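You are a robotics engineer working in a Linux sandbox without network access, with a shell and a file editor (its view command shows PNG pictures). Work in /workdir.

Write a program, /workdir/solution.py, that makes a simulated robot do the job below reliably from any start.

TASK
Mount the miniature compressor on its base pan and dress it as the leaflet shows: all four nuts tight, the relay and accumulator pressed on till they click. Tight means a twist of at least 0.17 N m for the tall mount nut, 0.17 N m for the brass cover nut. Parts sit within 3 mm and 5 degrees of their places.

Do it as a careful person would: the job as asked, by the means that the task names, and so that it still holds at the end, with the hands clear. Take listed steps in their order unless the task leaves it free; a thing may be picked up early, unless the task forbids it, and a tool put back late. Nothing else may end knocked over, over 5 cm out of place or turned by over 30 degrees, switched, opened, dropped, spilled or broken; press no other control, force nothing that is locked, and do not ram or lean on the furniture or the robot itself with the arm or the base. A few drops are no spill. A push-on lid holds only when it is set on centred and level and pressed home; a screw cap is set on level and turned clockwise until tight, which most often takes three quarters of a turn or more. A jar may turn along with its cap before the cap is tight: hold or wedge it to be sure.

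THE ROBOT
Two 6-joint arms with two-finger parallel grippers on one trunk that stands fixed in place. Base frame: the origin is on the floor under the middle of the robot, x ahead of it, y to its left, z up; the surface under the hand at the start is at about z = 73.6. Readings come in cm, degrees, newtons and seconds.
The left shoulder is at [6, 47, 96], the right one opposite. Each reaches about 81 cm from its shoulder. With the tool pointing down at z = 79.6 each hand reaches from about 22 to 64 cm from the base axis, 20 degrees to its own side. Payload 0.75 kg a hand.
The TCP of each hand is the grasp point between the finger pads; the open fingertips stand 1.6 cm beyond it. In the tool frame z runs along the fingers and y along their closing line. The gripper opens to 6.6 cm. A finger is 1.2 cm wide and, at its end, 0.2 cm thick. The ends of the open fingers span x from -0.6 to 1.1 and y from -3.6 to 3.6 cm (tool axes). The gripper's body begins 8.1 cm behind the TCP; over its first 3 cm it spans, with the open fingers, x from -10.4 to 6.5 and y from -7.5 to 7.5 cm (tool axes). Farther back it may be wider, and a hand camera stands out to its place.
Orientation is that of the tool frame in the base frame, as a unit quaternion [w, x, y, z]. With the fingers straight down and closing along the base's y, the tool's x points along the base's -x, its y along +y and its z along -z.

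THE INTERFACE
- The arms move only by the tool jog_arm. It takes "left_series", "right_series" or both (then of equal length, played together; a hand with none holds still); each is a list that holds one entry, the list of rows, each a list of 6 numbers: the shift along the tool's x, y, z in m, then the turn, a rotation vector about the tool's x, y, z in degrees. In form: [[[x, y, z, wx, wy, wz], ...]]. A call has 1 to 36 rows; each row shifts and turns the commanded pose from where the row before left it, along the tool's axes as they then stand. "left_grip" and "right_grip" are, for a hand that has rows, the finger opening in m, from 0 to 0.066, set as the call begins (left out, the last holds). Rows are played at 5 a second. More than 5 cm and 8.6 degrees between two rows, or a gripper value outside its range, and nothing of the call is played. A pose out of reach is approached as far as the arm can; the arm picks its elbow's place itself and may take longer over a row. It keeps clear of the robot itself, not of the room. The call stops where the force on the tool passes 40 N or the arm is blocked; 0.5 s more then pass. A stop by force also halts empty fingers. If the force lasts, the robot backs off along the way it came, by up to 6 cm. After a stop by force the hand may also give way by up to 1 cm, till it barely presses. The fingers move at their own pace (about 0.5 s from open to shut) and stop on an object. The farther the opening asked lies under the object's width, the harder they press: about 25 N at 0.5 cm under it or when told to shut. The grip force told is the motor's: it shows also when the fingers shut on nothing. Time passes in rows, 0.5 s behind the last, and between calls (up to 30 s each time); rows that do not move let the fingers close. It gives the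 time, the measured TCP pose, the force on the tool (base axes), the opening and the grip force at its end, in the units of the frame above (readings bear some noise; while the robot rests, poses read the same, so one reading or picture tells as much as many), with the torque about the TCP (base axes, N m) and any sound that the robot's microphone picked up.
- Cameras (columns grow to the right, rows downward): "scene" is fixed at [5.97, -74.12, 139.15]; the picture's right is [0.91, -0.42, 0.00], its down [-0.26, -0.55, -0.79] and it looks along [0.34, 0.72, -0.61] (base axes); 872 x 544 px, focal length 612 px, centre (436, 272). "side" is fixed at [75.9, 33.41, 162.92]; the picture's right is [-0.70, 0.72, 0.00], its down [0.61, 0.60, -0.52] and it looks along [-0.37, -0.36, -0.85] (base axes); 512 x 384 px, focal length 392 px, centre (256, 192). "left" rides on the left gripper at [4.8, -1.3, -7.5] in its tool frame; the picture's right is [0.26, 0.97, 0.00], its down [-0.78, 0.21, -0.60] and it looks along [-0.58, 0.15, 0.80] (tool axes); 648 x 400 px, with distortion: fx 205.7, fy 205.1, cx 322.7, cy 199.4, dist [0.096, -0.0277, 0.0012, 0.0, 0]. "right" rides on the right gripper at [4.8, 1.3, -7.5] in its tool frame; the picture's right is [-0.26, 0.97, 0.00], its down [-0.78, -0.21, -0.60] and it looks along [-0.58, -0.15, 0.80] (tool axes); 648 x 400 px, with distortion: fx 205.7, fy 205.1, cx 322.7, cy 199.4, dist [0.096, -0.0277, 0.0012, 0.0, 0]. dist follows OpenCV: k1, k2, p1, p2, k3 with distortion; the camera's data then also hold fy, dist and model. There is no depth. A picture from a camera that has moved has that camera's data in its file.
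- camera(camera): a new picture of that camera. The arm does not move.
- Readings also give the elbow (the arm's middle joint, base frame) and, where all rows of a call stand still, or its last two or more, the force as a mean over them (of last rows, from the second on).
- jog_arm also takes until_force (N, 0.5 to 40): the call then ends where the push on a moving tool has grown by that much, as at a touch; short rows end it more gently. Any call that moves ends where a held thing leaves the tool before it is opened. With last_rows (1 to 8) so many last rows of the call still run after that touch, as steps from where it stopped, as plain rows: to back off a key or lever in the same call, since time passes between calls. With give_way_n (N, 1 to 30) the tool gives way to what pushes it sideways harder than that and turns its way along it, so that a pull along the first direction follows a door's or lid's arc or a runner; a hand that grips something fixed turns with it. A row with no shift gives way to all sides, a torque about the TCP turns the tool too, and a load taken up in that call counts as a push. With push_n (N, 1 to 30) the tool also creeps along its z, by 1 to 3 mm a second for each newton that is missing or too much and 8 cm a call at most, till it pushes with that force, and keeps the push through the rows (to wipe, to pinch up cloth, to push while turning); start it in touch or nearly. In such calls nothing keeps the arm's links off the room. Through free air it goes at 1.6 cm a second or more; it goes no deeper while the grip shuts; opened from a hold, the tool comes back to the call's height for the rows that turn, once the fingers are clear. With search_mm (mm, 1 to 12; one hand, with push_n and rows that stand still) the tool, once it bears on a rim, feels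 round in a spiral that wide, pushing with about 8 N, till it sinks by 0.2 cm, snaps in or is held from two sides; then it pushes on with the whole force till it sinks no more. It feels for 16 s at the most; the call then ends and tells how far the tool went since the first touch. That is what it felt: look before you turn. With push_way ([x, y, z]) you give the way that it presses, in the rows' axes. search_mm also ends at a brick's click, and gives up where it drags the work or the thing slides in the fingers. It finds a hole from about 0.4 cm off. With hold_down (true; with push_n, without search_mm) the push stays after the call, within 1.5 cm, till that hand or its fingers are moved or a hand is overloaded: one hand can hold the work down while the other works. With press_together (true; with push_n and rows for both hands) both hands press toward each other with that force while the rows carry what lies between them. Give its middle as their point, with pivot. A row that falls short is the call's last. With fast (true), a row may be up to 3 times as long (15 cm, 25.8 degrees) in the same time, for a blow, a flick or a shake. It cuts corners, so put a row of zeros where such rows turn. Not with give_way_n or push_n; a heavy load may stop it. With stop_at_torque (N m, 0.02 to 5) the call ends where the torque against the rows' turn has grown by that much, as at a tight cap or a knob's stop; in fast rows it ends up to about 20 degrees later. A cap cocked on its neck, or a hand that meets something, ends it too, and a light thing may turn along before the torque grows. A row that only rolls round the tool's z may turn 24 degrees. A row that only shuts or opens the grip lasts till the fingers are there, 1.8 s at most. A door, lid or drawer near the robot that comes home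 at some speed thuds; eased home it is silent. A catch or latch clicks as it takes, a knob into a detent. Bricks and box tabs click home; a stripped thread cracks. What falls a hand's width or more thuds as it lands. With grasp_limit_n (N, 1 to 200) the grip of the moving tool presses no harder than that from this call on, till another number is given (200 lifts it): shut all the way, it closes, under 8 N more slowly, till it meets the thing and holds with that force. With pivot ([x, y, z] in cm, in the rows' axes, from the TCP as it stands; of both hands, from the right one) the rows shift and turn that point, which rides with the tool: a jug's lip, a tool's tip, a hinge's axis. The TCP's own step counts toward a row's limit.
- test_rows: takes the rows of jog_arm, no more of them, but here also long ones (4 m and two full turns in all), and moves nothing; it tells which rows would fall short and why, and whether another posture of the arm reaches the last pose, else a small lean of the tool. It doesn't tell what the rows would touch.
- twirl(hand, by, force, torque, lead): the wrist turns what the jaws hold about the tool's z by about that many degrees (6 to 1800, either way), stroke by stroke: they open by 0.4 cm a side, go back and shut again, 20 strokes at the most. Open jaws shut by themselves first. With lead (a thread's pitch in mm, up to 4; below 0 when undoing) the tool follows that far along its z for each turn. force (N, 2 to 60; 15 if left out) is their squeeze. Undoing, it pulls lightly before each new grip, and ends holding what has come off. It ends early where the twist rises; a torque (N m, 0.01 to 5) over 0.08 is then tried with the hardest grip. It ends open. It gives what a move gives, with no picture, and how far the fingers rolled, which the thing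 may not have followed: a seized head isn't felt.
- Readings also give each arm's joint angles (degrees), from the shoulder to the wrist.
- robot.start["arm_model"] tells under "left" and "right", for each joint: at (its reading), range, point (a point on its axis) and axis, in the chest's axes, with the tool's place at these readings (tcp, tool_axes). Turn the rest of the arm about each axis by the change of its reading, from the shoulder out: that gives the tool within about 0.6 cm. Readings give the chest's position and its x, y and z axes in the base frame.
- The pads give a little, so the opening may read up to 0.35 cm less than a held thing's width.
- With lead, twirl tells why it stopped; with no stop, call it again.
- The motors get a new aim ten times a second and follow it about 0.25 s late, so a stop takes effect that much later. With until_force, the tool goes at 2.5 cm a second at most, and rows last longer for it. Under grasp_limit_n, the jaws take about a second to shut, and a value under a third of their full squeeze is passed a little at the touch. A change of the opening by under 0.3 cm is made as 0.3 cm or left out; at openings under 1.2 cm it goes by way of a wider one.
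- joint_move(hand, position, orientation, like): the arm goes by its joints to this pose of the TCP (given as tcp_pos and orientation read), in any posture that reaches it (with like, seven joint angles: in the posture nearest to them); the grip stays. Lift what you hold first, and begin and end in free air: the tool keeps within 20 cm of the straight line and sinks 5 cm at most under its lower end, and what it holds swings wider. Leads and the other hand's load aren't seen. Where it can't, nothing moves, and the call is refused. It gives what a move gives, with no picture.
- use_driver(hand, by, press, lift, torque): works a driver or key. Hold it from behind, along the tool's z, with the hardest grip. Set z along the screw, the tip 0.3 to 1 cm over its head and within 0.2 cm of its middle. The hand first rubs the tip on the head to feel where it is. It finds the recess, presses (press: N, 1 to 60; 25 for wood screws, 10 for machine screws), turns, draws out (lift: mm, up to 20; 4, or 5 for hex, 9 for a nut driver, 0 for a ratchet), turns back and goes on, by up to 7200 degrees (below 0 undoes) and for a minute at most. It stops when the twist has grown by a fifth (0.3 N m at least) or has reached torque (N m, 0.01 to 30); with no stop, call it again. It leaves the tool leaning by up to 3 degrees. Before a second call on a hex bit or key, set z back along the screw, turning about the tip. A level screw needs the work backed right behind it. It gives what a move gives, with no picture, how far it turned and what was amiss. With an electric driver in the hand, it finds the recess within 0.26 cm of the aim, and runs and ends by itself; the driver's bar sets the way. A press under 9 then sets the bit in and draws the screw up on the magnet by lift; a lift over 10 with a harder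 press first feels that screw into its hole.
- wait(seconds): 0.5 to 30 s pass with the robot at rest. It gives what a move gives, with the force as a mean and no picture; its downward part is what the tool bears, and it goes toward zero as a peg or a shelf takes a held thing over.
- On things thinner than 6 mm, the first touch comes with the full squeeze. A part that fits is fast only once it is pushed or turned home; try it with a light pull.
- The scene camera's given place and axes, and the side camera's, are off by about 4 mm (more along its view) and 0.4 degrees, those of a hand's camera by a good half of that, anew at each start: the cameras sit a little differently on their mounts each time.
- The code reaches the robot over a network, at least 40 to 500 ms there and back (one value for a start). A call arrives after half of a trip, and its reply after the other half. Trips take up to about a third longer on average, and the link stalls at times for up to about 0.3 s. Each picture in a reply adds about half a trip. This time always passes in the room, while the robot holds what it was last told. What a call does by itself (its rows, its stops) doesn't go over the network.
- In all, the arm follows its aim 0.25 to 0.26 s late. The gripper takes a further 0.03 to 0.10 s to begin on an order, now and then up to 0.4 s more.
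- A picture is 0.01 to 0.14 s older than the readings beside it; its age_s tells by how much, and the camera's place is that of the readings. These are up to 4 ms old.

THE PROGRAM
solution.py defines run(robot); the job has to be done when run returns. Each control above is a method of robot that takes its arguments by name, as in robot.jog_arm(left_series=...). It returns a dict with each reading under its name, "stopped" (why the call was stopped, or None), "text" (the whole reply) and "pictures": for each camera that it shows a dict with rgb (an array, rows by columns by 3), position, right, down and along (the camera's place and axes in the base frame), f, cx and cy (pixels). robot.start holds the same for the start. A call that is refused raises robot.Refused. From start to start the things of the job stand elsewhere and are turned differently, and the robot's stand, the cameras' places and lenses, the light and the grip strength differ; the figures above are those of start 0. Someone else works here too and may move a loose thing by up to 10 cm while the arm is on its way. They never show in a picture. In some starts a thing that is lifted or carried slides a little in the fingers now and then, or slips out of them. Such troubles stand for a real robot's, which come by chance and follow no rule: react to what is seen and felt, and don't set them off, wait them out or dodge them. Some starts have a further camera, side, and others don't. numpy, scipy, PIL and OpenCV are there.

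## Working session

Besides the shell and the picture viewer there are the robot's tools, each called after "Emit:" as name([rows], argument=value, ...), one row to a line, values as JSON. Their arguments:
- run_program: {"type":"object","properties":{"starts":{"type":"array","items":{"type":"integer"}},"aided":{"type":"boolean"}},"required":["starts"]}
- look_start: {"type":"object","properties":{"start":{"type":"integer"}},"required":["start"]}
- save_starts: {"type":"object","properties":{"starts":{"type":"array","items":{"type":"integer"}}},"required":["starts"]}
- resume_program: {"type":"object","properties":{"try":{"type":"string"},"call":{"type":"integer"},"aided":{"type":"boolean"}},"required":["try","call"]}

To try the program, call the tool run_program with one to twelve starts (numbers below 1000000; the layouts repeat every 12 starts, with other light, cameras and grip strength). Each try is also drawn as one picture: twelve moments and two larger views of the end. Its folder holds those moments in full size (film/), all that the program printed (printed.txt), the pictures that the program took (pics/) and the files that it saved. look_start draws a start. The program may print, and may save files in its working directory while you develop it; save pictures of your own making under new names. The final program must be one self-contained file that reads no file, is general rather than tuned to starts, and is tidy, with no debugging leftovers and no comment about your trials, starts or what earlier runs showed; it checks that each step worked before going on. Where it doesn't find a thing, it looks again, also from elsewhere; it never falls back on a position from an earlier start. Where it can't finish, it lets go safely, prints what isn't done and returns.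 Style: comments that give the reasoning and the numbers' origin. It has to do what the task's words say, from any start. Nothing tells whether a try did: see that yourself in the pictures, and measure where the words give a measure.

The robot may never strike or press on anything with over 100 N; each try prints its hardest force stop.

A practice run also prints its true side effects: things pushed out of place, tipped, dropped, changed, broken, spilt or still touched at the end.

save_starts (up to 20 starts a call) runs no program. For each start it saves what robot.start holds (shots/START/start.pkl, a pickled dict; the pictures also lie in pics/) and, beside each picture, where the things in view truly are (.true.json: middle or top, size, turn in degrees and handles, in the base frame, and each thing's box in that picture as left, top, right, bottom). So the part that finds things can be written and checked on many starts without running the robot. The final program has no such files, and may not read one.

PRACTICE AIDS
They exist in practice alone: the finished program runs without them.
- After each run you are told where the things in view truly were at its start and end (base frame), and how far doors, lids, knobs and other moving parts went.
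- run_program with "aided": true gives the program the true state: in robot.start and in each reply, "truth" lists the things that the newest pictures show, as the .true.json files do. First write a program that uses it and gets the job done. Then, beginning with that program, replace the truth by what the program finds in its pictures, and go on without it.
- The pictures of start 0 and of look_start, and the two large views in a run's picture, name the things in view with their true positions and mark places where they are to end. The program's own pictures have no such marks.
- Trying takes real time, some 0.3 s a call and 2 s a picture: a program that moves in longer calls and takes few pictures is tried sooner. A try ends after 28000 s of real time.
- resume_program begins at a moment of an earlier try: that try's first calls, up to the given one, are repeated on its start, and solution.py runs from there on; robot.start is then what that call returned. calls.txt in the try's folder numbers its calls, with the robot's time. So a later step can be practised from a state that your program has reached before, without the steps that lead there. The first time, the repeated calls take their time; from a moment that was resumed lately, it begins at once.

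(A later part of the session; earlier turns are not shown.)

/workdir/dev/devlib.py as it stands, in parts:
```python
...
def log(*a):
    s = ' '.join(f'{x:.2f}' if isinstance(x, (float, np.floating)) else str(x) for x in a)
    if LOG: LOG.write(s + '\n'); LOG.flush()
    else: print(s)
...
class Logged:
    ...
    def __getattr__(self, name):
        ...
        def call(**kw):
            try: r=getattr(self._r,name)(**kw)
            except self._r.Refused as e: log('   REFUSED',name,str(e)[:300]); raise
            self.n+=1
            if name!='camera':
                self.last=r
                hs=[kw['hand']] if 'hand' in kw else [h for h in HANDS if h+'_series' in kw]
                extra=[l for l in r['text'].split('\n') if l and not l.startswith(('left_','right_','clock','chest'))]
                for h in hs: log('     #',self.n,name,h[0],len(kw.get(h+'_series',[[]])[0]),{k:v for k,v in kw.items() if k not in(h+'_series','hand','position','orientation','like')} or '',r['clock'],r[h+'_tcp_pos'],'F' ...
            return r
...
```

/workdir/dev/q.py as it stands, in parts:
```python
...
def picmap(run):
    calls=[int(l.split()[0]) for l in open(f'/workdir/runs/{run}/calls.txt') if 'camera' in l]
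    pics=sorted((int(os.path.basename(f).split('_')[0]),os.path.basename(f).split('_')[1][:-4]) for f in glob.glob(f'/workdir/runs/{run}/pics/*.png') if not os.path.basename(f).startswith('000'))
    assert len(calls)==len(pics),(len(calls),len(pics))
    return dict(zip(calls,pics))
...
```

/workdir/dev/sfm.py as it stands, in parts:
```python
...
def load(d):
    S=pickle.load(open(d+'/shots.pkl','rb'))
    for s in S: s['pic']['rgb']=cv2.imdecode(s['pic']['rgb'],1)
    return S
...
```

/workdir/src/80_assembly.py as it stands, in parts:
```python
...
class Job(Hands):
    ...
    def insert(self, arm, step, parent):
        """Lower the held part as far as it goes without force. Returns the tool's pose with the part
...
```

```bash
cd /workdir && cat src/50_shapes.py | sed -n 60,197p
```

```text
        top = slab(*[np.linspace(a, b, 2 + int((b - a) / 0.9)) for a, b in (xs, ys)], zs[1:])
        self.skin = np.vstack([self.skin, top @ R])
        return self

    def edges(self, eye):
        """Points on the edges and outlines as seen from eye, and the edges' directions there."""
        x, y, z, radius, slope = self.flanks.T
        cosine = (radius + slope * (eye[2] - z)) / np.maximum(np.hypot(eye[0] - x, eye[1] - y), 1e-6)
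        shown = np.abs(cosine) < 1
        outlining = np.einsum("nij,nj->ni", self.sides, eye - self.points).prod(1) <= 0
        points, ways = [self.points[outlining]], [self.ways[outlining]]
        for side in (-1, 1):
            a = np.arctan2(eye[1] - y, eye[0] - x) + side * np.arccos(np.clip(cosine, -1, 1))
            points.append(np.column_stack([x + radius * np.cos(a), y + radius * np.sin(a), z])[shown])
            ways.append(unit(np.column_stack([slope * np.cos(a), slope * np.sin(a), np.ones(len(a))]))[shown])
        return np.vstack(points), np.vstack(ways)


class Kind:
    """A kind of loose part. All are round; the frame is at the middle, with z toward the top.
    holds are the part's poses in the tool frame for the ways to grip it: across its girth at
    grip_height, with the tool leaning by steps of 10 degrees. A small part that lies against
    something may also be taken by its two ends, or nearer its lower end."""

    def __init__(self, name, radius, height, grip_height, shape, rubber=False):
        self.name, self.radius, self.height, self.shape = name, radius, height, shape
        self.rubber = rubber
        self.middle, self.foot = np.zeros(3), -height / 2 * UP
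        self.span = max(radius, 0.4 * height)    # its radius on the board, however it rests
        self.standoff = 4.0                      # how far the fingers back off to be clear of it
        self.weight = 0.0                        # N, as far as it shows in the force readings
        # The rubber parts are the same either way up.
        self.flips, most_lean = ((0, 180), 90) if rubber else ((0,), 180)
        self.holds = [pose(rot_y(180 + lean), PAD) @ pose(None, -grip_height * UP) for lean in range(-most_lean, most_lean, 10)]
        if height < 3:
            self.holds += [pose(R(side), PAD) @ pose(None, rise * UP) for R, rise in ((rot_x, 0), (rot_y, 0.3)) for side in (-90, 90)]
        self.spins = [pose(rot_z(spin) @ rot_x(flip)) for spin in range(0, 360, 15) for flip in self.flips]

    def width(self, hold):
        return self.height if abs(hold[1, 2]) > 0.7 else 2 * self.radius


MOUNT = Kind("rubber mount", 1.5, 1.8, 0.2, Shape(0.3).turned([(1.49, -0.9), (1.49, 0.9)])
             .circle(0.44, -0.9).circle(0.44, 0.9), rubber=True)
BUSH = Kind("red bush", 1.15, 1.6, 0.25, Shape(0.25).turned([(1.13, -0.78), (1.13, 0.78)])
            .circle(0.43, -0.78).circle(0.43, 0.78), rubber=True)
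TALL_NUT = Kind("tall nut", 1.25, 2.6, 0.8, Shape(0.25).turned([(0.8, -1.3), (0.8, -0.2)])
                .turned([(1.21, -0.2), (1.21, 1.28)]).circle(0.31, -1.3).circle(0.31, 1.3))
BRASS_NUT = Kind("brass nut", 1.2, 1.6, 0.35, Shape(0.25).turned([(0.7, -0.8), (0.7, -0.38)])
                 .turned([(1.18, -0.38), (1.18, 0.78)]).circle(0.26, -0.8).circle(0.26, 0.8))
PROTECTOR = Kind("protector", 0.85, 2.0, 0.45, Shape(0.2).turned([(0.78, -1.0), (0.78, -0.62)], rims=[0])
                 .turned([(0.85, -0.62), (0.85, 0.9), (0.78, 1.0)]))
RELAY = Kind("relay", 1.05, 2.1, 0.3, Shape(0.25).turned([(1.05, -1.05), (1.05, 0.93), (0.95, 1.05)], rims=[0, 1, 2])
             .circle(0.55, -1.05))
COVER = Kind("cover", 2.9, 3.0, 0.3, Shape(0.45).turned([(2.9, -1.5), (2.9, 1.3), (2.7, 1.5)], rims=[0, 1])
             .circle(0.33, 1.5))
# The accumulator's lower end is the one with the collar and the thicker tube.
ACCUMULATOR = Kind("accumulator", 1.6, 8.2, 0.5, Shape(0.15).turned([(0.42, -4.1), (0.42, -3.1)], rims=[0])
                   .turned([(0.72, -3.1), (0.72, -2.85)], rims=[0])
                   .turned([(0.62, -2.85), (1.57, -2.1), (1.57, 2.15), (0.45, 3.0)], rims=[], blunt=[1, 2])
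                   .turned([(0.35, 3.0), (0.35, 4.1)]))

# The board's frame is at the middle of its top, x away from the robot. The pan's is at the
# middle of its underside, the compressor's under its axis, both with x as the leaflet has them.
BOARD_HALF, BOARD_THICKNESS = np.array([14.5, 36.0]), 0.9
HOLDER = np.array([-10.55, -18.5])
BOARD = Shape(1.5).frame((-14.5, 14.5), (-36, 36), 0).frame((-14.5, 14.5), (-36, 36), -BOARD_THICKNESS)
BOARD.turned([(1.3, 0), (1.3, 1.4)], HOLDER).solids.append(Solid(slab((-14.5, 14.5), (-36, 36), (-BOARD_THICKNESS, -0.25))))
BOARD.skin = np.vstack([BOARD.skin, Shape(0.5).frame((-14.5, 14.5), (-36, 36), 0).points])

PAN_HALF, PAN_FLOOR, PAN_RIM = np.array([9.5, 12.0]), 1.2, 1.8
STUD_CIRCLE = np.array([-1.0, -1.5, 0.0])
FEET = ring(7.2, 0, 3)
STUD_TOP = 5.7


def pan_shape():
    shape = Shape(0.8).frame((-9.5, 9.5), (-12, 12), PAN_RIM).frame((-9.2, 9.2), (-11.7, 11.7), PAN_RIM)
    shape.solids.append(Solid(slab((-9.5, 9.5), (-12, 12), (0, PAN_FLOOR))))
    for turn, (x, y) in zip((0, 90, 180, 270), [PAN_HALF, PAN_HALF[::-1]] * 2):
        shape.block((x - 0.3, x), (-y, y), (PAN_FLOOR, PAN_RIM), turn)
    shape.block((-9, 9), (8.9, 11.5), (PAN_FLOOR, 5.0))    # the coil
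    shape.spacing = 0.3
    for stud in (STUD_CIRCLE + FEET)[:, :2]:
        shape.turned([(0.38, PAN_FLOOR), (0.38, 4.75)], stud, rims=[])
        shape.turned([(0.3, 4.75), (0.3, STUD_TOP)], stud, rims=[1])
    return shape


BODY_RADIUS, BODY_TOP, FOOT_THICKNESS, CENTRE_STUD_TOP = 2.9, 7.8, 0.2, 11.6
POST, POCKET, SOCKET = (0, 1.5), (0, -1.5), (-5.1, 0)
POST_TOP, POCKET_TOP, SOCKET_TOP = 8.5, 8.4, 3.3


def compressor_shape():
    shape = Shape(0.5).turned([(2.8, 0.3), (2.87, BODY_TOP)], rims=[1])
    for turn, foot in zip((0, 120, 240), FEET[:, :2]):
        shape.turned([(1.4, 0), (1.4, FOOT_THICKNESS)], foot, rims=[1]).circle(0.47, FOOT_THICKNESS, foot)
        shape.block((2.5, 6.4), (-1.2, 1.2), (0, FOOT_THICKNESS + 0.1), turn)
    shape.block((2.8, 4.2), (-0.5, 0.5), (4.5, 7.6), -45)    # the red-capped tube
    shape.spacing = 0.25
    shape.turned([(0.27, BODY_TOP), (0.27, CENTRE_STUD_TOP)], rims=[1])
    shape.turned([(0.5, BODY_TOP), (0.5, POST_TOP)], POST, rims=[1])
    shape.turned([(1.13, BODY_TOP), (1.13, POCKET_TOP)], POCKET, rims=[1]).circle(0.86, POCKET_TOP, POCKET)
    return shape.turned([(0.8, 2.0), (0.8, SOCKET_TOP)], SOCKET, rims=[1]).circle(0.45, SOCKET_TOP, SOCKET)


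PAN = pan_shape()
# What of the compressor looks the same from all sides.
CORE = Shape(0.5).turned([(2.8, 0.3), (2.87, BODY_TOP)], rims=[1]).turned([(0.27, BODY_TOP), (0.27, CENTRE_STUD_TOP)], rims=[1])
# Unlike the others, it matters how the compressor is turned about its axis in the hand.
COMPRESSOR = Kind("compressor", BODY_RADIUS, CENTRE_STUD_TOP, 5.5, compressor_shape())
COMPRESSOR.holds = [hold @ spin for hold in COMPRESSOR.holds if hold[2, 2] < -0.4 for spin in COMPRESSOR.spins
                    if distances(gripper(FULLY_OPEN), apply(hold @ spin, COMPRESSOR.shape.skin)).min() > 0.35]
COMPRESSOR.spins, COMPRESSOR.middle, COMPRESSOR.foot = [np.eye(4)], 5 * UP, np.zeros(3)
COMPRESSOR.span, COMPRESSOR.standoff, COMPRESSOR.weight = 7.7, 9.0, 6.0
# A nut that is to be screwed on is held on the tool's axis.
for nut in (TALL_NUT, BRASS_NUT):
    min(nut.holds, key=lambda hold: hold[2, 2])[0, 3] = 0.0
# A stud or a piece of the rim, by which the pan is drawn along.
HANDLE = Kind("base pan", 0.5, 3.0, 0.0, None)


class Thing:
    def __init__(self, shape, T, kind=None):
        self.shape, self.T, self.kind = shape, T, kind
        self.parent = None    # what it is mounted on
        self.stopovers = []   # the poses at which it has been set down

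    @property
    def at(self):
        return self.T[:3, 3]

    @property
    def axis(self):
        return self.T[:3, 2]
```

```bash
cd /workdir && cat lq lg; sed -i 's/| stops so far[^|]*//' runs/034_*/log.txt; sed -i "s/not l.startswith(('left_','right_','clock','chest'))/not l.startswith(('left_','right_','clock','chest','stops so far'))/" dev/devlib.py; W=150 ./lq 034_start41 1200 1440 | grep -v "^ *lower \|take miss\|refit tall"
```

```text
#!/bin/bash
# lq RUN from to : log without plain moves
/workdir/lg "$@" | grep -v "^# .* j . [0-9]* [0-9.]* \[.*[0-9] *$" | grep -v "^# .*_grip': 0.066} .*[0-9] *$" | grep -v "^# .* j . 4 {'[a-z]*_grip': [0-9.]*} .*[0-9] *$" | grep -v WATCHDOG | grep -v "^# .*joint_move.*[0-9] *$" | cut -c1-${W:-190}
#!/bin/bash
# lg RUN [from] [to]: the log without clutter
sed -e 's/[a-z]* joints allow[^]]*\]//' -e 's/^     #/#/' -e 's/jog_arm/j/' -e 's/\(\.[0-9][0-9][0-9]\)[0-9]*/\1/g' -e 's/  */ /g' /workdir/runs/$1/log.txt | awk -v a=${2:-0} -v b=${3:-99999} '/^# /{n=$2} n>=a&&n<=b'
 set down 0.59
INSPECT tall nut [59.83 31.07 76. ] [-0.16 0.08 0.1 ] 1.68 0.47 48.80 snap111 TRUE [59.0, 31.3, 75.6] y-172 t0
LEG tall nut [59.83 31.07 76. ] left [ 0. 0. -1.] goal [50.22 9.36 80.5 ] [0.01 0.01 1. ] cpu 131.25
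 refit pan [0.11 0.11 0.01] [0.03 0.01 0.61] 0.58 401 snap112
# 1238 j l 4 {'grasp_limit_n': 200, 'left_grip': 0.0} 2857.30 [59.07, 31.85, 77.73] F [-6.1, 2.0, -0.3] w 2.34 33.00 
 hold False [59.64 31.31 78.19] 0.88 TRUE [58.8, 31.6, 77.8] y-172 t2
 hold False [50.31 9.69 83.66] 1.16 TRUE [49.7, 10.0, 83.3] y-51 t1
 refit pan [-0.14 -0.02 -0. ] [ 0. -0. 0.07] 0.38 66 snap116
 above [0.07 0.06 1.2 ] TRUE [49.6, 9.9, 81.1] y-48 t0
 lowered [0.08 0.06 1.2 ] [ 2. -0.8 6.8] TRUE [49.6, 9.9, 81.1] y-48 t0
 hold False [50.1 9.47 82.27] 0.41 TRUE [49.5, 9.9, 81.7] y-47 t1
 refit pan [0.04 0. 0.01] [-0. 0. -0.07] 0.33 57 snap118
# 1259 joint_move l 0 2887.60 [49.89, 9.93, 83.58] F [-8.4, 6.9, 0.2] w 2.34 32.40 stops so far: 2, the hardest at 40 N
 above [-0.06 0.01 1.36] TRUE [49.6, 9.9, 81.1] y-46 t0
 lowered [-0.06 0.01 1.36] [ 0.6 -1.1 8.9] TRUE [49.6, 9.9, 81.1] y-46 t0
 hold False [50.19 9.57 82.37] 1.49 TRUE [49.5, 10.0, 81.7] y-47 t1
 refit pan [0.12 0. 0. ] [-0. 0. -0.1] 0.35 56 snap120
 above [-0.1 -0.09 1.33] TRUE [49.7, 9.9, 81.1] y-47 t0
 lowered [-0.06 -0.09 1.33] [-6.4 3.4 9. ] TRUE [49.7, 9.9, 81.1] y-47 t0
 trouble over the seat the tall nut does not go into its seat
TROUBLE the tall nut does not go into its seat 
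 set down 0.46
INSPECT tall nut [55.53 30.62 75.93] [ 0.13 -0.09 -0.38] 2.63 0.57 64.28 snap121 TRUE [54.7, 30.9, 75.6] y-152 t0
LEG tall nut [55.53 30.62 75.93] left [ 0. 0. -1.] goal [50.35 9.54 80.51] [0.01 0.01 1. ] cpu 133.69
 refit pan [-0.01 -0.02 0.01] [ 0.01 -0.01 -0.08] 0.57 393 snap122
# 1317 j l 4 {'grasp_limit_n': 200, 'left_grip': 0.0} 2997.50 [54.85, 31.21, 77.63] F [0.5, -0.3, 2.9] w 2.41 33.30 
 hold False [55.49 30.77 77.9 ] 0.57 TRUE [54.6, 31.0, 77.6] y-152 t1
 hold False [50.12 9.55 83.53] 1.02 TRUE [49.5, 9.8, 83.2] y-34 t2
 refit pan [-0.13 -0.02 -0. ] [ 0. -0. 0.06] 0.37 65 snap126
 above [0.02 0.02 1.15] TRUE [49.6, 9.8, 81.3] y-34 t1
 lowered [0.09 0.12 1.06] [ 3.6 -1.4 8.5] TRUE [49.7, 9.9, 81.1] y-35 t0
 hold False [50.21 9.64 82.63] 0.51 TRUE [49.6, 10.0, 82.2] y-35 t0
 refit pan [-0.14 -0.01 -0. ] [ 0. -0. 0.07] 0.38 55 snap128
 above [-0. 0.05 1.44] TRUE [49.6, 9.9, 81.5] y-35 t1
 lowered [-0.06 -0.08 1.32] [-3.2 2.6 7.4] TRUE [49.5, 9.7, 81.4] y-35 t1
 hold False [50.07 9.43 82.92] 1.22 TRUE [49.5, 9.8, 82.5] y-35 t0
 refit pan [-0.14 -0.02 -0. ] [ 0. -0. 0.08] 0.35 55 snap130
 above [0.1 0.1 1.23] TRUE [49.6, 9.9, 81.1] y-36 t0
 lowered [0.1 0.1 1.23] [ 4.4 -3.4 9.4] TRUE [49.6, 9.9, 81.1] y-36 t0
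 trouble over the seat the tall nut does not go into its seat
TROUBLE the tall nut does not go into its seat 
 set down 0.38
INSPECT tall nut [50.14 30.99 75.93] [-0.13 -0.05 -0.28] 2.08 0.47 48.31 snap131 TRUE [49.3, 31.2, 75.6] y-160 t0
LEG tall nut [50.14 30.99 75.93] left [ 0. 0. -1.] goal [50.33 9.51 80.52] [0.01 0.01 1. ] cpu 136.24
 refit pan [-0.03 0.01 -0.02] [ 0. 0.08 -0.1 ] 0.58 393 snap132
# 1371 j l 4 {'grasp_limit_n': 200, 'left_grip': 0.0} 3118.30 [49.35, 31.53, 77.62] F [2.1, -0.4, 6.4] w 2.38 33.40 
 hold False [50. 30.96 77.93] 0.64 TRUE [49.2, 31.2, 77.7] y-161 t0
# 1375 joint_move l 0 3128.20 [50.02, 10.38, 85.34] F [-7.5, 6.6, -0.4] w 2.38 32.70 stops so far: 2, the hardest at 40 N
 hold False [50.29 9.54 83.75] 1.16 TRUE [49.7, 9.8, 83.3] y-41 t2
 refit pan [0.14 0. 0. ] [-0. 0. -0.08] 0.37 66 snap136
 above [-0.03 -0.08 1.24] TRUE [49.8, 9.7, 81.4] y-41 t2
 lowered [-0.03 -0.08 1.24] [ 6.5 -5.4 7.5] TRUE [49.8, 9.7, 81.4] y-41 t2
 hold False [50.31 9.48 82.76] 1.22 TRUE [49.7, 9.8, 82.4] y-41 t2
 refit pan [-0.07 -0. -0. ] [ 0. -0. -0.04] 0.31 56 snap138
 trouble over the seat the seat of the tall nut is not where it was
TROUBLE the seat of the tall nut is not where it was 
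 set down 0.14
INSPECT tall nut [59.34 32.75 75.96] [-0.02 -0.1 -0.04] 2.91 0.47 49.56 snap139 TRUE [58.5, 33.0, 75.6] y-161 t0
LEG tall nut [59.34 32.75 75.96] left [ 0. 0. -1.] goal [50.31 9.51 80.5 ] [0.01 0.01 1. ] cpu 138.53
 refit pan [0. 0.02 0.05] [0.04 0.02 0.14] 0.55 414 snap140
# 1415 j l 4 {'grasp_limit_n': 200, 'left_grip': 0.0} 3220.50 [58.68, 33.38, 77.62] F [-0.1, -0.2, 1.2] w 2.38 33.00 
 hold False [59.38 32.92 77.83] 0.16 TRUE [58.5, 33.2, 77.5] y-161 t1
 hold False [50.16 9.65 83.43] 1.20 TRUE [49.6, 9.9, 83.1] y-42 t1
 refit pan [-0.14 -0.02 -0. ] [ 0. -0. 0.07] 0.36 64 snap144
 above [0.1 0.14 0.91] TRUE [49.6, 9.9, 81.1] y-44 t0
 lowered [0.1 0.14 0.91] [ 7.4 -4.8 7.3] TRUE [49.6, 9.9, 81.1] y-44 t0
 hold False [50.29 9.56 82.79] 0.89 TRUE [49.7, 9.8, 82.5] y-45 t0
 refit pan [ 0.06 -0.01 0. ] [-0. 0. 0.04] 0.36 56 snap146
 above [-0.04 0. 1.15] TRUE [49.7, 9.8, 81.4] y-45 t0
 lowered [-0.09 0.06 0.96] [-11.2 9.5 6. ] TRUE [49.7, 9.9, 81.1] y-50 t0
 hold False [50.25 9.51 82.3 ] 1.16 TRUE [49.7, 9.8, 81.9] y-50 t0
 refit pan [-0.14 -0.14 0. ] [-0. 0. -0.01] 0.33 55 snap148
 trouble over the seat the seat of the tall nut is not where it was
TROUBLE the seat of the tall nut is not where it was 
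GAVE UP the seat of the tall nut is not where it was
 set down 0.15
```

```bash
cd /workdir && sed -i 's/ stops so far.*//' runs/034_*/log.txt; cat dev/st.py; python3 dev/st.py '03[34]' | tail -40
```

```text
import re,glob,sys,numpy as np,collections
np.set_printoptions(precision=2,suppress=True)
D=collections.defaultdict(list)
for f in sorted(glob.glob(f'/workdir/runs/{sys.argv[1]}*/log.txt')):
    ab=[]
    for l in open(f):
        m=re.search(r'TRUE (\[.*\]) y(-?\d+) t(\d+)',l)
        if l.startswith('  refit'): rf=l
        if l.startswith('  above') and m: ab.append([np.array(eval(m[1])),int(m[3]),'',np.array(re.search(r'\[(.*?)\]',rf)[1].split(),float)])
        if l.startswith('  stuck') and ab: ab[-1][2]='S'
        if l.startswith('MOUNTED') and m and ab:
            k=l[8:l.index('[')].strip(); e=(ab[0][0]-eval(m[1]))[:2]
            D[k].append(f"{np.hypot(*e)*10:.0f}{ab[0][2]}"+(f't{ab[0][1]}' if 1<ab[0][1]<178 else '')+(f'x{len(ab)}' if len(ab)>1 else '')+(f'r{np.hypot(*ab[0][3][:2])*10:.1f}' if np.hypot(*ab[0][3][:2])>.09 else '')); ab=[]
for k,v in D.items(): print(k,' '.join(v))
rubber mount 1 1 1 1 1 1 0 0 1 2 1 0 1 1 1 0 1 1 1 0 1 0 0 0 6x6 2 1 1 2 1 0 0 0 2 1 1 1 0 3t2 0 1 1 0 1 0 1 1 1 0 1 1 1 1 1t2 1 1 1 1 2 1 1r1.8 2 0 2 2 1 2 1 1
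compressor 1 1 1 1 0 1S 0 1 1 1 0 1 1 0 1 1 1 1 2 1 0 1
red bush 1 2 1 1 1 1 1 3 0 0 1 3 3 1 1 1 1 1x2 1 1 1 2 1 1 1 1 1 0 1 1 1r1.7 1 1 1 2 2 1 1 0 1 1 1 1t3 2 1 1t2 1 1 2 1 1 3 1 2x2 0 1 1 1 1x2 1 1 1 0 1 1 1x3
tall nut 2 1 2 0 1 0 1 0r1.7 1 1 1 0 1 0 1 1 1 0t3 1 1 1x2 1 1 0 2 1 1 0 0 1 0 1 1 1 1 0 1 0 1 1 0 0 0 2 1 0t2 1 1 0 1 0 1 1t3 0 1 1 1r1.1 1 1 0 0
accumulator 0 1 1 1 0S 0 1S 1 0 1S 0 2S 0 1 0S 1 0 1
protector 0S 1S 0 1 0S 3Sx4 0S 1S 1S 1S 1S 0S 0S 1S 0S 1S 1 0S
relay 1x2 0 1 1 0 1 0Sx2 0 1S 0 1r1.3 0 0S 0 1S 0 0S 0
cover 0 1 0S 1r2.0 1Sr2.2 0Sr2.3 0Sr1.5 2S 1 1S 3 1 1 0 0Sr1.8 1 1r1.7 2Sr1.9
brass nut 0 1r1.1 1 1r2.0 1r1.2 4 1 1 2 1 2r1.8 2 0 1 1 0 1r1.4
```

```bash
cd /workdir && cat > dev/st2.py <<'E'
import re,glob,sys,numpy as np,collections
np.set_printoptions(precision=2,suppress=True,linewidth=200)
def nums(s): return [np.array([float(x) for x in v.replace(',',' ').split()]) for v in re.findall(r'\[([^\]]*)\]',s)]
D=collections.defaultdict(list); H=collections.defaultdict(list)
for f in sorted(glob.glob(f'/workdir/runs/{sys.argv[1]}*/log.txt')):
    ab=[];lo=[]
    for l in open(f):
        if l.startswith('  refit'): rf=l
        if l.startswith('  above') and 'TRUE' in l: 
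            t=rf.split(']')[-1].split(); ab.append((nums(l)[0],nums(l)[1],nums(rf)[0],float(t[0]),int(t[1])))
        if l.startswith('  lowered') and 'TRUE' in l: lo.append((nums(l)[0],nums(l)[2]))
        if l.startswith('TROUBLE'): ab=[];lo=[]
        if l.startswith('MOUNTED') and 'TRUE' in l and ab:
            k=l[8:l.index('[')].strip(); miss,tr,c,s,n=ab[0]; e=(tr-nums(l)[1]-miss)[:2]
            D[k].append([s,n,np.hypot(*c[:2]),np.hypot(*e),np.hypot(*(e-c[:2]))]); 
            if lo: H[k].append(lo[-1][0][2]-(lo[-1][1][2]-nums(l)[1][2]))
            ab=[];lo=[]
for k,v in D.items():
    v=np.array(v); u=v[v[:,1]>45]
    print(k,len(v),len(u),'support',np.percentile(u[:,0],[0,10,50]) if len(u) else '','count',np.percentile(v[:,1],[0,50,100]),'rms corr/with/without',np.sqrt((u[:,2:]**2).mean(0)), 'unseen',np.sqrt((v[v[:,1]<=45][:,3]**2).mean()))
    print('    height err',np.percentile(H[k],[0,5,25,50,75,95,100]))
E
python3 dev/st2.py '03[234]' 2>/dev/null
```

```text
rubber mount 99 98 support [0.34 0.56 0.66] count [ 41.  98. 158.] rms corr/with/without [0.03 0.11 0.12] unseen 0.12083045973594618
    height err [-0.36 -0.18 -0.1  -0.04  0.01  0.11  0.34]
compressor 32 19 support [0.52 0.56 0.59] count [ 35.  53. 102.] rms corr/with/without [0.02 0.11 0.11] unseen 0.10007689351386091
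    height err [-0.22 -0.18 -0.13 -0.1  -0.05 -0.02 -0.02]
red bush 93 83 support [0.47 0.53 0.6 ] count [ 24.  79. 127.] rms corr/with/without [0.03 0.12 0.12] unseen 0.13122499761859222
    height err [-0.36 -0.19 -0.08 -0.02  0.03  0.09  0.28]
tall nut 85 60 support [0.46 0.56 0.6 ] count [  0.  59. 132.] rms corr/with/without [0.03 0.16 0.15] unseen 0.08289752710425138
    height err [-0.45 -0.3  -0.11 -0.03  0.02  0.16  0.23]
accumulator 26 26 support [0.4  0.42 0.58] count [ 60. 132. 158.] rms corr/with/without [0.04 0.08 0.1 ] unseen nan
    height err [-0.07 -0.04  0.04  0.07  0.1   0.15  0.18]
protector 26 26 support [0.48 0.49 0.56] count [ 73.  89. 179.] rms corr/with/without [0.03 0.09 0.08] unseen nan
    height err [-0.06 -0.04  0.01  0.05  0.09  0.19  0.2 ]
relay 25 25 support [0.34 0.38 0.47] count [ 62. 138. 159.] rms corr/with/without [0.04 0.07 0.07] unseen nan
    height err [-0.1  -0.07 -0.01  0.02  0.07  0.17  0.21]
cover 25 13 support [0.38 0.41 0.44] count [ 6. 50. 57.] rms corr/with/without [0.07 0.15 0.11] unseen 0.092915732431775
    height err [-0.1  -0.09 -0.03 -0.01  0.02  0.07  0.15]
brass nut 24 6 support [0.42 0.44 0.47] count [13.  39.5 66. ] rms corr/with/without [0.14 0.21 0.14] unseen 0.1603988085297942
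    height err [-0.27 -0.16 -0.1  -0.06 -0.01  0.03  0.06]
```

```bash
cd /workdir && grep -h -B1 "trouble over the seat the seat" runs/0[23]*/log.txt | grep refit; grep -n "MOUNTED\|CHECKPOINT" runs/034_start45/log.txt | cut -c1-120; tail -30 runs/034_start45/printed.txt | cut -c1-200
```

```text
  refit pan [-0.07 -0.   -0.  ] [ 0.   -0.   -0.04] 0.31 56 snap138
  refit pan [-0.14 -0.14  0.  ] [-0.    0.   -0.01] 0.33 55 snap148
  refit pan [ 0.03 -0.01  0.  ] [ 0.   -0.   -0.07] 0.33 55 snap14
52:CHECKPOINT 1 54 cpu 38.54
197:CHECKPOINT 2 199 cpu 49.43
264:MOUNTED rubber mount [44.29 -3.46 76.17] TRUE [44.5, -3.4, 76.3] y-27 t0
265:CHECKPOINT 3 250 cpu 51.29
325:MOUNTED rubber mount [32.88  1.59 76.19] TRUE [33.0, 1.7, 76.3] y162 t0
326:CHECKPOINT 4 291 cpu 52.68
378:MOUNTED rubber mount [ 34.22 -10.81  76.19] TRUE [34.4, -10.8, 76.3] y-24 t0
379:CHECKPOINT 5 328 cpu 54.14
434:MOUNTED compressor [37.15 -4.22 77.22] TRUE [37.4, -4.2, 82.7] y-84 t0
435:CHECKPOINT 6 373 cpu 72.78
487:MOUNTED red bush [44.31 -3.43 78.15] TRUE [44.4, -3.3, 78.3] y123 t0
488:CHECKPOINT 7 415 cpu 74.77
537:MOUNTED red bush [32.91  1.63 78.2 ] TRUE [33.0, 1.7, 78.3] y127 t0
538:CHECKPOINT 8 451 cpu 76.30
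626:MOUNTED red bush [ 34.23 -10.77  78.2 ] TRUE [34.3, -10.7, 78.3] y-99 t0
627:CHECKPOINT 9 509 cpu 78.14
843:MOUNTED tall nut [44.31 -3.47 80.33] TRUE [44.4, -3.5, 80.4] y148 t0
844:CHECKPOINT 10 686 cpu 83.76
1001:MOUNTED tall nut [32.91  1.53 80.29] TRUE [33.0, 1.6, 80.4] y119 t0
1002:CHECKPOINT 11 805 cpu 86.66
1213:MOUNTED tall nut [ 34.11 -10.94  80.35] TRUE [34.3, -10.9, 80.4] y-36 t0
1214:CHECKPOINT 12 974 cpu 92.02
1307:MOUNTED accumulator [31.99 -4.93 83.61] TRUE [32.0, -4.9, 83.7] y116 t0
1308:CHECKPOINT 13 1049 cpu 93.78
1370:MOUNTED protector [37.26 -5.89 85.81] TRUE [37.4, -5.9, 86.0] y-120 t0
1371:CHECKPOINT 14 1102 cpu 95.89
1460:MOUNTED relay [36.94 -2.93 85.98] TRUE [37.1, -2.9, 86.0] y60 t1
1461:CHECKPOINT 15 1173 cpu 98.11
1523:MOUNTED cover [37.12 -4.39 86.41] TRUE [37.3, -4.3, 86.5] y-156 t0
1524:CHECKPOINT 16 1224 cpu 100.13
1663:MOUNTED brass nut [37.13 -4.38 88.71] TRUE [37.2, -4.4, 88.8] y34 t0
1664:CHECKPOINT 17 1325 cpu 102.30
DONE 1325 2598.6 102.298487692
```

```bash
cd /workdir && W=150 ./lq 034_start45 470 510 | grep -v "^ *lower "; echo; W=150 ./lq 034_start45 805 975 | grep -v "twist" | head -70; ls runs/034_start45/film
```

```text
 refit red bush [-0.04 0.01 0.08] [ 0.2 0.86 -0.12] 0.82 49 snap56
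 hold False [ 34.32 -10.51 82.52] 0.68 TRUE [34.5, -10.4, 82.6] y-96 t0
 refit pan [-0. -0.01 -0. ] [ 0. -0. -0.04] 0.62 67 snap57
 above [-0.01 -0.06 2.73] TRUE [34.4, -10.8, 81.0] y-96 t0
 refit red bush [-0.1 0.01 -0.02] [-0.18 7.86 0.12] 0.74 51 snap58
 hold True [ 34.4 -10.98 80.47] 7.44 TRUE [34.5, -10.9, 80.5] y-98 t7
 lowered [ 0.19 -0.19 2.18] [0.4 1.5 5.6] TRUE [34.5, -10.9, 80.5] y-98 t7
 refit red bush [-0.01 0.01 0.05] [-0.18 0.64 0.15] 0.79 51 snap59
 hold False [ 34.47 -11.22 81.93] 7.28 TRUE [34.6, -11.1, 82.0] y-98 t7
 refit pan [ 0. -0.01 -0. ] [ 0. -0. -0.03] 0.60 66 snap60
 above [-0.07 -0.05 2.96] TRUE [34.3, -10.8, 81.2] y-98 t0
 refit red bush [-0.03 0.01 -0.04] [-0.05 5.22 0.04] 0.77 51 snap61
 hold False [ 34.37 -11.07 80.58] 1.14 TRUE [34.4, -11.0, 80.6] y-99 t4
 lowered [ 0.1 -0.29 2.34] [-1.6 1.1 6.3] TRUE [34.4, -11.0, 80.6] y-99 t4
 refit red bush [-0. 0. -0.02] [-0.06 5.56 0.05] 0.75 51 snap62
 hold False [ 34.44 -11.09 82.06] 1.44 TRUE [34.5, -11.0, 82.1] y-99 t5
 refit pan [-0.01 -0.03 -0. ] [-0. -0. -0.03] 0.69 64 snap63
 above [-0.04 -0.01 2.87] TRUE [34.3, -10.8, 81.1] y-99 t6
 refit red bush [-0. 0. 0.] [-0.03 5.61 0.02] 0.75 51 snap64
 hold False [ 34.18 -10.8 80.06] 0.21 TRUE [34.3, -10.7, 80.1] y-99 t6
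 lowered [0.13 0.05 0.28] [-0.3 -0.5 0.6] TRUE [34.4, -10.7, 78.6] y-99 t5
 refit red bush [0.01 0.02 0.01] [-0.02 0.96 -0. ] 0.76 43 snap65
MOUNTED red bush [ 34.23 -10.77 78.2 ] TRUE [34.3, -10.7, 78.3] y-99 t0
CHECKPOINT 9 509 cpu 78.14

INSPECT tall nut [51.57 32.08 75.45] [-0.21 0.02 0.09] 4.21 0.48 51.13 snap90 TRUE [51.7, 32.2, 75.5] y178 t0
LEG tall nut [51.57 32.08 75.45] left [ 0. 0. -1.] stop [29.12 15.38 75.34] [0.01 0. 1. ] cpu 88.20
 refit tall nut [ 0.03 -0.11 -0. ] [0. 0. 0.] 0.51 67 snap91
 take miss [-0.01 -0.02 -0. ]
# 827 j l 4 {'grasp_limit_n': 200, 'left_grip': 0.0} 1646.20 [51.68, 32.11, 77.55] F [-2.2, -0.2, 1.8] w 2.37 28.30 
 refit tall nut [0.01 0. 0.08] [-0.28 3.42 0.02] 0.52 59 snap92
 hold False [51.73 32.01 77.56] 0.12 TRUE [51.8, 32.1, 77.6] y178 t1
 lower 0.25 [0.04 0.09 0.24] [ 1.2 -1.3 2.1]
 lower -0.15 [0.04 0.1 0.11] [0.5 1.9 9.1]
 set down 0.11
INSPECT tall nut [29.19 15.5 75.41] [ 0.03 0.02 -0.04] 2.83 0.53 53.42 snap93 TRUE [29.3, 15.5, 75.5] y136 t0
LEG tall nut [29.19 15.5 75.41] right [-0.5 0. -0.87] stop [ 55.04 -27.88 75.31] [0.01 0. 1. ] cpu 89.49
 refit tall nut [0.01 0.06 0. ] [-0.02 -0.01 0.01] 0.51 80 snap94
 take miss [ 0.04 -0.02 0.01]
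# 856 j r 4 {'grasp_limit_n': 200, 'right_grip': 0.0} 1702.90 [29.22, 15.41, 77.43] F [-3.2, -9.4, 1.4] w 2.40 27.70 
 refit tall nut [-0.03 -0.01 -0.05] [-0.18 1.33 0.11] 0.67 68 snap95
 hold False [29.23 15.48 77.62] 0.68 TRUE [29.3, 15.4, 77.7] y137 t1
 lower 0.28 [ 0.19 -0.03 0.17] [0.4 0.3 1.2]
 lower -0.12 [0.3 0.03 0.07] [0.5 0.4 6.7]
 set down 0.07
INSPECT tall nut [ 55.37 -27.87 75.39] [ 0.03 -0.03 0.01] 3.69 0.54 61.43 snap96 TRUE [55.6, -27.8, 75.5] y132 t0
LEG tall nut [ 55.37 -27.87 75.39] right [ 0. 0. -1.] goal [ 34.13 -10.88 80.3 ] [0. 0. 1.] cpu 90.86
 refit pan [0.01 0.03 0.05] [-0.03 -0.17 0.02] 0.66 348 snap97
 refit tall nut [ 0.01 0.02 -0. ] [ 0. 0.02 -0. ] 0.53 67 snap98
 take miss [-0.02 0.03 0.08]
# 891 j r 4 {'grasp_limit_n': 200, 'right_grip': 0.0} 1782.40 [55.59, -27.75, 77.42] F [-5.5, -1.7, 3.2] w 2.34 27.90 
 refit tall nut [-0.02 -0.01 -0.01] [ 0.08 3.59 -0.01] 0.58 55 snap99
 hold False [ 55.19 -27.84 77.08] 1.25 TRUE [55.4, -27.8, 77.2] y132 t1
 refit tall nut [-0.01 -0.01 0.02] [ 0.01 3.22 -0.01] 0.60 55 snap100
 hold False [ 34.17 -10.92 83.21] 0.10 TRUE [34.3, -10.9, 83.3] y-37 t0
 refit pan [-0.01 0.01 0. ] [ 0. -0. -0.01] 0.80 60 snap101
 above [ 0.05 -0. 1.35] TRUE [34.3, -10.9, 81.8] y-37 t0
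 lower 0.95 [ 0.01 -0.04 0.89] [1.2 0.8 1.4]
 lower 0.55 [-0. -0. 0.57] [1.6 1.2 2.4]
 lower 0.15 [0.02 0.01 0.56] [-0.9 -2. 11. ]
 lowered [0.02 0.01 0.56] [-0.9 -2. 11. ] TRUE [34.3, -10.8, 81.0] y-37 t0
# 902 j r 27 {'grasp_limit_n': 15} 1809.50 [34.23, -10.69, 82.83] F [0.7, -0.5, -2.5] w 2.37 14.60 
 turned [-0.04 -0.02 0.52] [-0.3 -0.6 -5.6] [ 0.18 -0.07 0.02] TRUE [34.3, -10.8, 80.9] y2 t0
# 904 j r 3 {'grasp_limit_n': 3} 1812.00 [34.22, -10.7, 82.84] F [2.2, 1.4, -0.9] w 2.40 4.20 
# 905 j r 7 1814.30 [34.29, -10.69, 85.0] F [-1.5, -0.3, -0.2] w 0.58 0.00 stopped in row 7 (right hand): the held thing left the tool; the commanded 
 pulled [-0.16 0.1 2.68] [ 0.4 1.1 -1.1] 0.00 TRUE [34.3, -10.8, 80.9] y0 t0
 refit tall nut [-0. -0.02 0.2 ] [ 0.02 -0.01 0. ] 0.51 139 snap102
 centre [-0. -0.02 0.47] TRUE [34.3, -10.8, 80.9] y0 t0
 stroke 0 [-0.1 -0.16 -0.18] [-1.3 -0.1 -1.3] TRUE [34.3, -10.8, 80.9] y0 t0
# 917 j r 6 {'grasp_limit_n': 11, 'right_grip': 0.0} 1830.00 [34.11, -10.79, 82.02] F [0.5, 0.3, -0.6] w 2.46 9.30 
# 918 j r 14 {'grasp_limit_n': 11, 'stop_at_torque': 0.07} 1835.80 [34.21, -10.79, 82.09] F [-0.1, 0.3, 0.4] w 2.43 8.40 
 ran 159.75 [ 0.1 -0.06 0.03] 2.43 False [-0.02 -0.05 -0.12]
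 stroke 1 [ 0.01 -0. -0.12] [ 1. 2. -1.2] TRUE [34.3, -10.8, 80.8] y40 t0
# 922 j r 6 {'grasp_limit_n': 11, 'right_grip': 0.0} 1844.60 [34.21, -10.73, 82.09] F [1.1, 0.9, 0.6] w 2.43 10.60 
# 923 j r 14 {'grasp_limit_n': 11, 'stop_at_torque': 0.07} 1849.50 [34.22, -10.61, 82.11] F [4.8, 4.0, 0.5] w 2.37 9.00 
 ran 159.50 [-0.06 0.02 0.07] 2.37 False [-0.01 0.13 -0.1 ]
 stroke 2 [-0.07 0.07 -0.1 ] [ 0.6 1.3 -0.6] TRUE [34.3, -10.8, 80.7] y91 t0
# 927 j r 6 {'grasp_limit_n': 11, 'right_grip': 0.0} 1858.10 [34.2, -10.73, 82.11] F [1.5, 2.2, -0.7] w 2.43 10.70 
# 928 j r 14 {'grasp_limit_n': 11, 'stop_at_torque': 0.07} 1861.90 [34.22, -10.73, 82.09] F [0.0, 0.3, -0.5] w 2.43 11.10 
 ran 159.34 [ 0.15 -0.02 0.03] 2.43 False [-0.01 0.01 -0.12]
 stroke 3 [-0.06 -0.03 -0.12] [-0.7 -1.1 -1.7] TRUE [34.3, -10.8, 80.6] y132 t0
# 932 j r 6 {'grasp_limit_n': 11, 'right_grip': 0.0} 1870.40 [34.13, -10.79, 82.12] F [0.9, 0.4, 0.3] w 2.43 10.70 
# 933 j r 14 {'grasp_limit_n': 11, 'stop_at_torque': 0.07} 1876.20 [34.18, -10.89, 82.09] F [-1.3, -1.2, 0.2] w 2.40 9.30 
 ran 159.31 [0.06 0.07 0.03] 2.40 False [-0.05 -0.15 -0.11]
 stroke 4 [-0.02 -0.04 -0.09] [-0.5 -1.4 -0.9] TRUE [34.3, -10.8, 80.5] y-179 t0
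# 937 j r 6 {'grasp_limit_n': 11, 'right_grip': 0.0} 1884.90 [34.15, -10.77, 82.1] F [0.1, -0.3, 0.3] w 2.43 11.00 
# 938 j r 27 {'grasp_limit_n': 11, 'stop_at_torque': 0.07} 1892.90 [34.2, -10.78, 82.1] F [0.0, 0.7, -0.6] w 2.43 10.70 
 ran 159.51 [ 0.18 -0.06 -0.02] 2.43 False [-0.03 -0.04 -0.11]
 stroke 5 [-0.02 0.07 -0.11] [ 1.7 2.5 -1.9] TRUE [34.3, -10.8, 80.4] y-138 t0
# 942 j r 6 {'grasp_limit_n': 11, 'right_grip': 0.0} 1901.40 [34.24, -10.71, 82.1] F [0.2, 1.5, 0.3] w 2.43 10.60 
# 943 j r 27 {'grasp_limit_n': 11, 'stop_at_torque': 0.07} 1908.10 [34.11, -10.69, 82.13] F [1.3, 1.9, -0.8] w 2.40 9.40 stopped in row 23 (right hand
 ran 94.55 [-0.05 -0.01 0.01] 2.37 True [-0.12 0.05 -0.08]
 refit tall nut [-0.01 -0.06 -0.24] [ 0.05 0.01 -0. ] 0.50 135 snap103
 centre [-0.01 -0.06 0.04] TRUE [34.3, -10.8, 80.4] y-21 t0
 stroke 6 [-0.04 -0.15 -0.04] [-0.8 -1.8 -0.2] TRUE [34.3, -10.8, 80.4] y-21 t0
00_0s.png
01_61s.png
02_153s.png
03_246s.png
04_394s.png
05_611s.png
06_937s.png
07_1163s.png
08_1432s.png
09_1769s.png
10_2178s.png
11_2609s.png
```

```bash
cd /workdir && grep "snap10[3-9]" runs/034_start45/log.txt | cut -c1-120; cat > /tmp/a.py <<'E'
import sys; sys.path.insert(0,'/workdir/dev')
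from q import *
import pickle
run='034_start45'
for f in sorted(glob.glob(f'runs/{run}/close/*.pkl'))[-12:]:
    D=pickle.load(open(f,'rb'))
    print(f,[(t['centre'],t.get('handles'),t['size']) for t in D['truth'] if 'bush' in t['name'] and t['centre'][1]<-6])
ims=[]
ns=[n for n in picmap(run) if n>970]
print(ns)
for n in ns[0:1]+ns[-3:]:
    k,h=picmap(run)[n]
    ims.append(cv2.imread(f'runs/{run}/pics/{k:03d}_{h}.png'))
cv2.imwrite('v/a.png',np.vstack([np.hstack(ims[:2]),np.hstack(ims[2:])]))
E
python3 /tmp/a.py
```

```text
  refit tall nut [-0.01 -0.06 -0.24] [ 0.05  0.01 -0.  ] 0.50 135 snap103
  refit tall nut [ 0.04  0.04 -0.01] [ 1.58 -1.81 -0.01] 0.63 66 snap104
INSPECT accumulator [ 32.61 -20.55  75.72] [-0.23  0.03 -0.13] 90.29 0.53 75.71 snap105  TRUE [32.8, -20.5, 75.7] y94 t9
  refit compressor [-0.07 -0.06 -0.06] [-0.05  0.36  0.13] 0.59 851 snap106
  refit accumulator [-0.01  0.09 -0.  ] [ 0.   -0.01  0.15] 0.54 174 snap107
  refit accumulator [-0.03 -0.01 -0.02] [ 0.12  0.65 -0.14] 0.53 149 snap108
  refit accumulator [ 0.02  0.   -0.02] [-0.23  1.84  0.29] 0.51 148 snap109
runs/034_start45/close/066.pkl [([34.3, -10.7, 78.3], None, [2.3, 2.3, 1.6])]
runs/034_start45/close/069.pkl [([34.3, -10.7, 78.3], None, [2.3, 2.3, 1.6])]
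runs/034_start45/close/072.pkl [([34.3, -10.7, 78.3], None, [2.3, 2.3, 1.6])]
runs/034_start45/close/081.pkl [([36.3, -8.3, 78.3], None, [2.3, 2.3, 1.6])]
runs/034_start45/close/090.pkl [([36.3, -8.3, 78.3], None, [2.3, 2.3, 1.6])]
runs/034_start45/close/093.pkl [([36.3, -8.3, 78.3], None, [2.3, 2.3, 1.6])]
runs/034_start45/close/096.pkl [([36.3, -8.3, 78.3], None, [2.3, 2.3, 1.6])]
runs/034_start45/close/105.pkl [([36.3, -8.4, 78.3], None, [2.3, 2.3, 1.6])]
runs/034_start45/close/114.pkl [([36.3, -8.4, 78.3], None, [2.3, 2.3, 1.6])]
runs/034_start45/close/121.pkl [([36.3, -8.4, 78.3], None, [2.3, 2.3, 1.6])]
runs/034_start45/close/129.pkl [([36.3, -8.4, 78.3], None, [2.3, 2.3, 1.6])]
runs/034_start45/close/136.pkl [([36.3, -8.3, 78.3], None, [2.3, 2.3, 1.6])]
[974, 977, 979, 981, 983, 985, 987, 989, 991, 994, 999, 1001, 1017, 1026, 1049, 1052, 1054, 1056, 1058, 1060, 1062, 1064, 1066, 1069, 1075, 1077, 1102, 1106, 1108, 1110, 1113, 1115, 1117, 1119, 1121, 1124, 1130, 1132, 1156, 1173, 1177, 1179, 1181, 1183, 1185, 1187, 1189, 1191, 1194, 1199, 1201, 1224, 1226, 1228, 1230, 1233, 1236, 1241, 1244, 1260, 1262, 1297, 1299, 1325]
```

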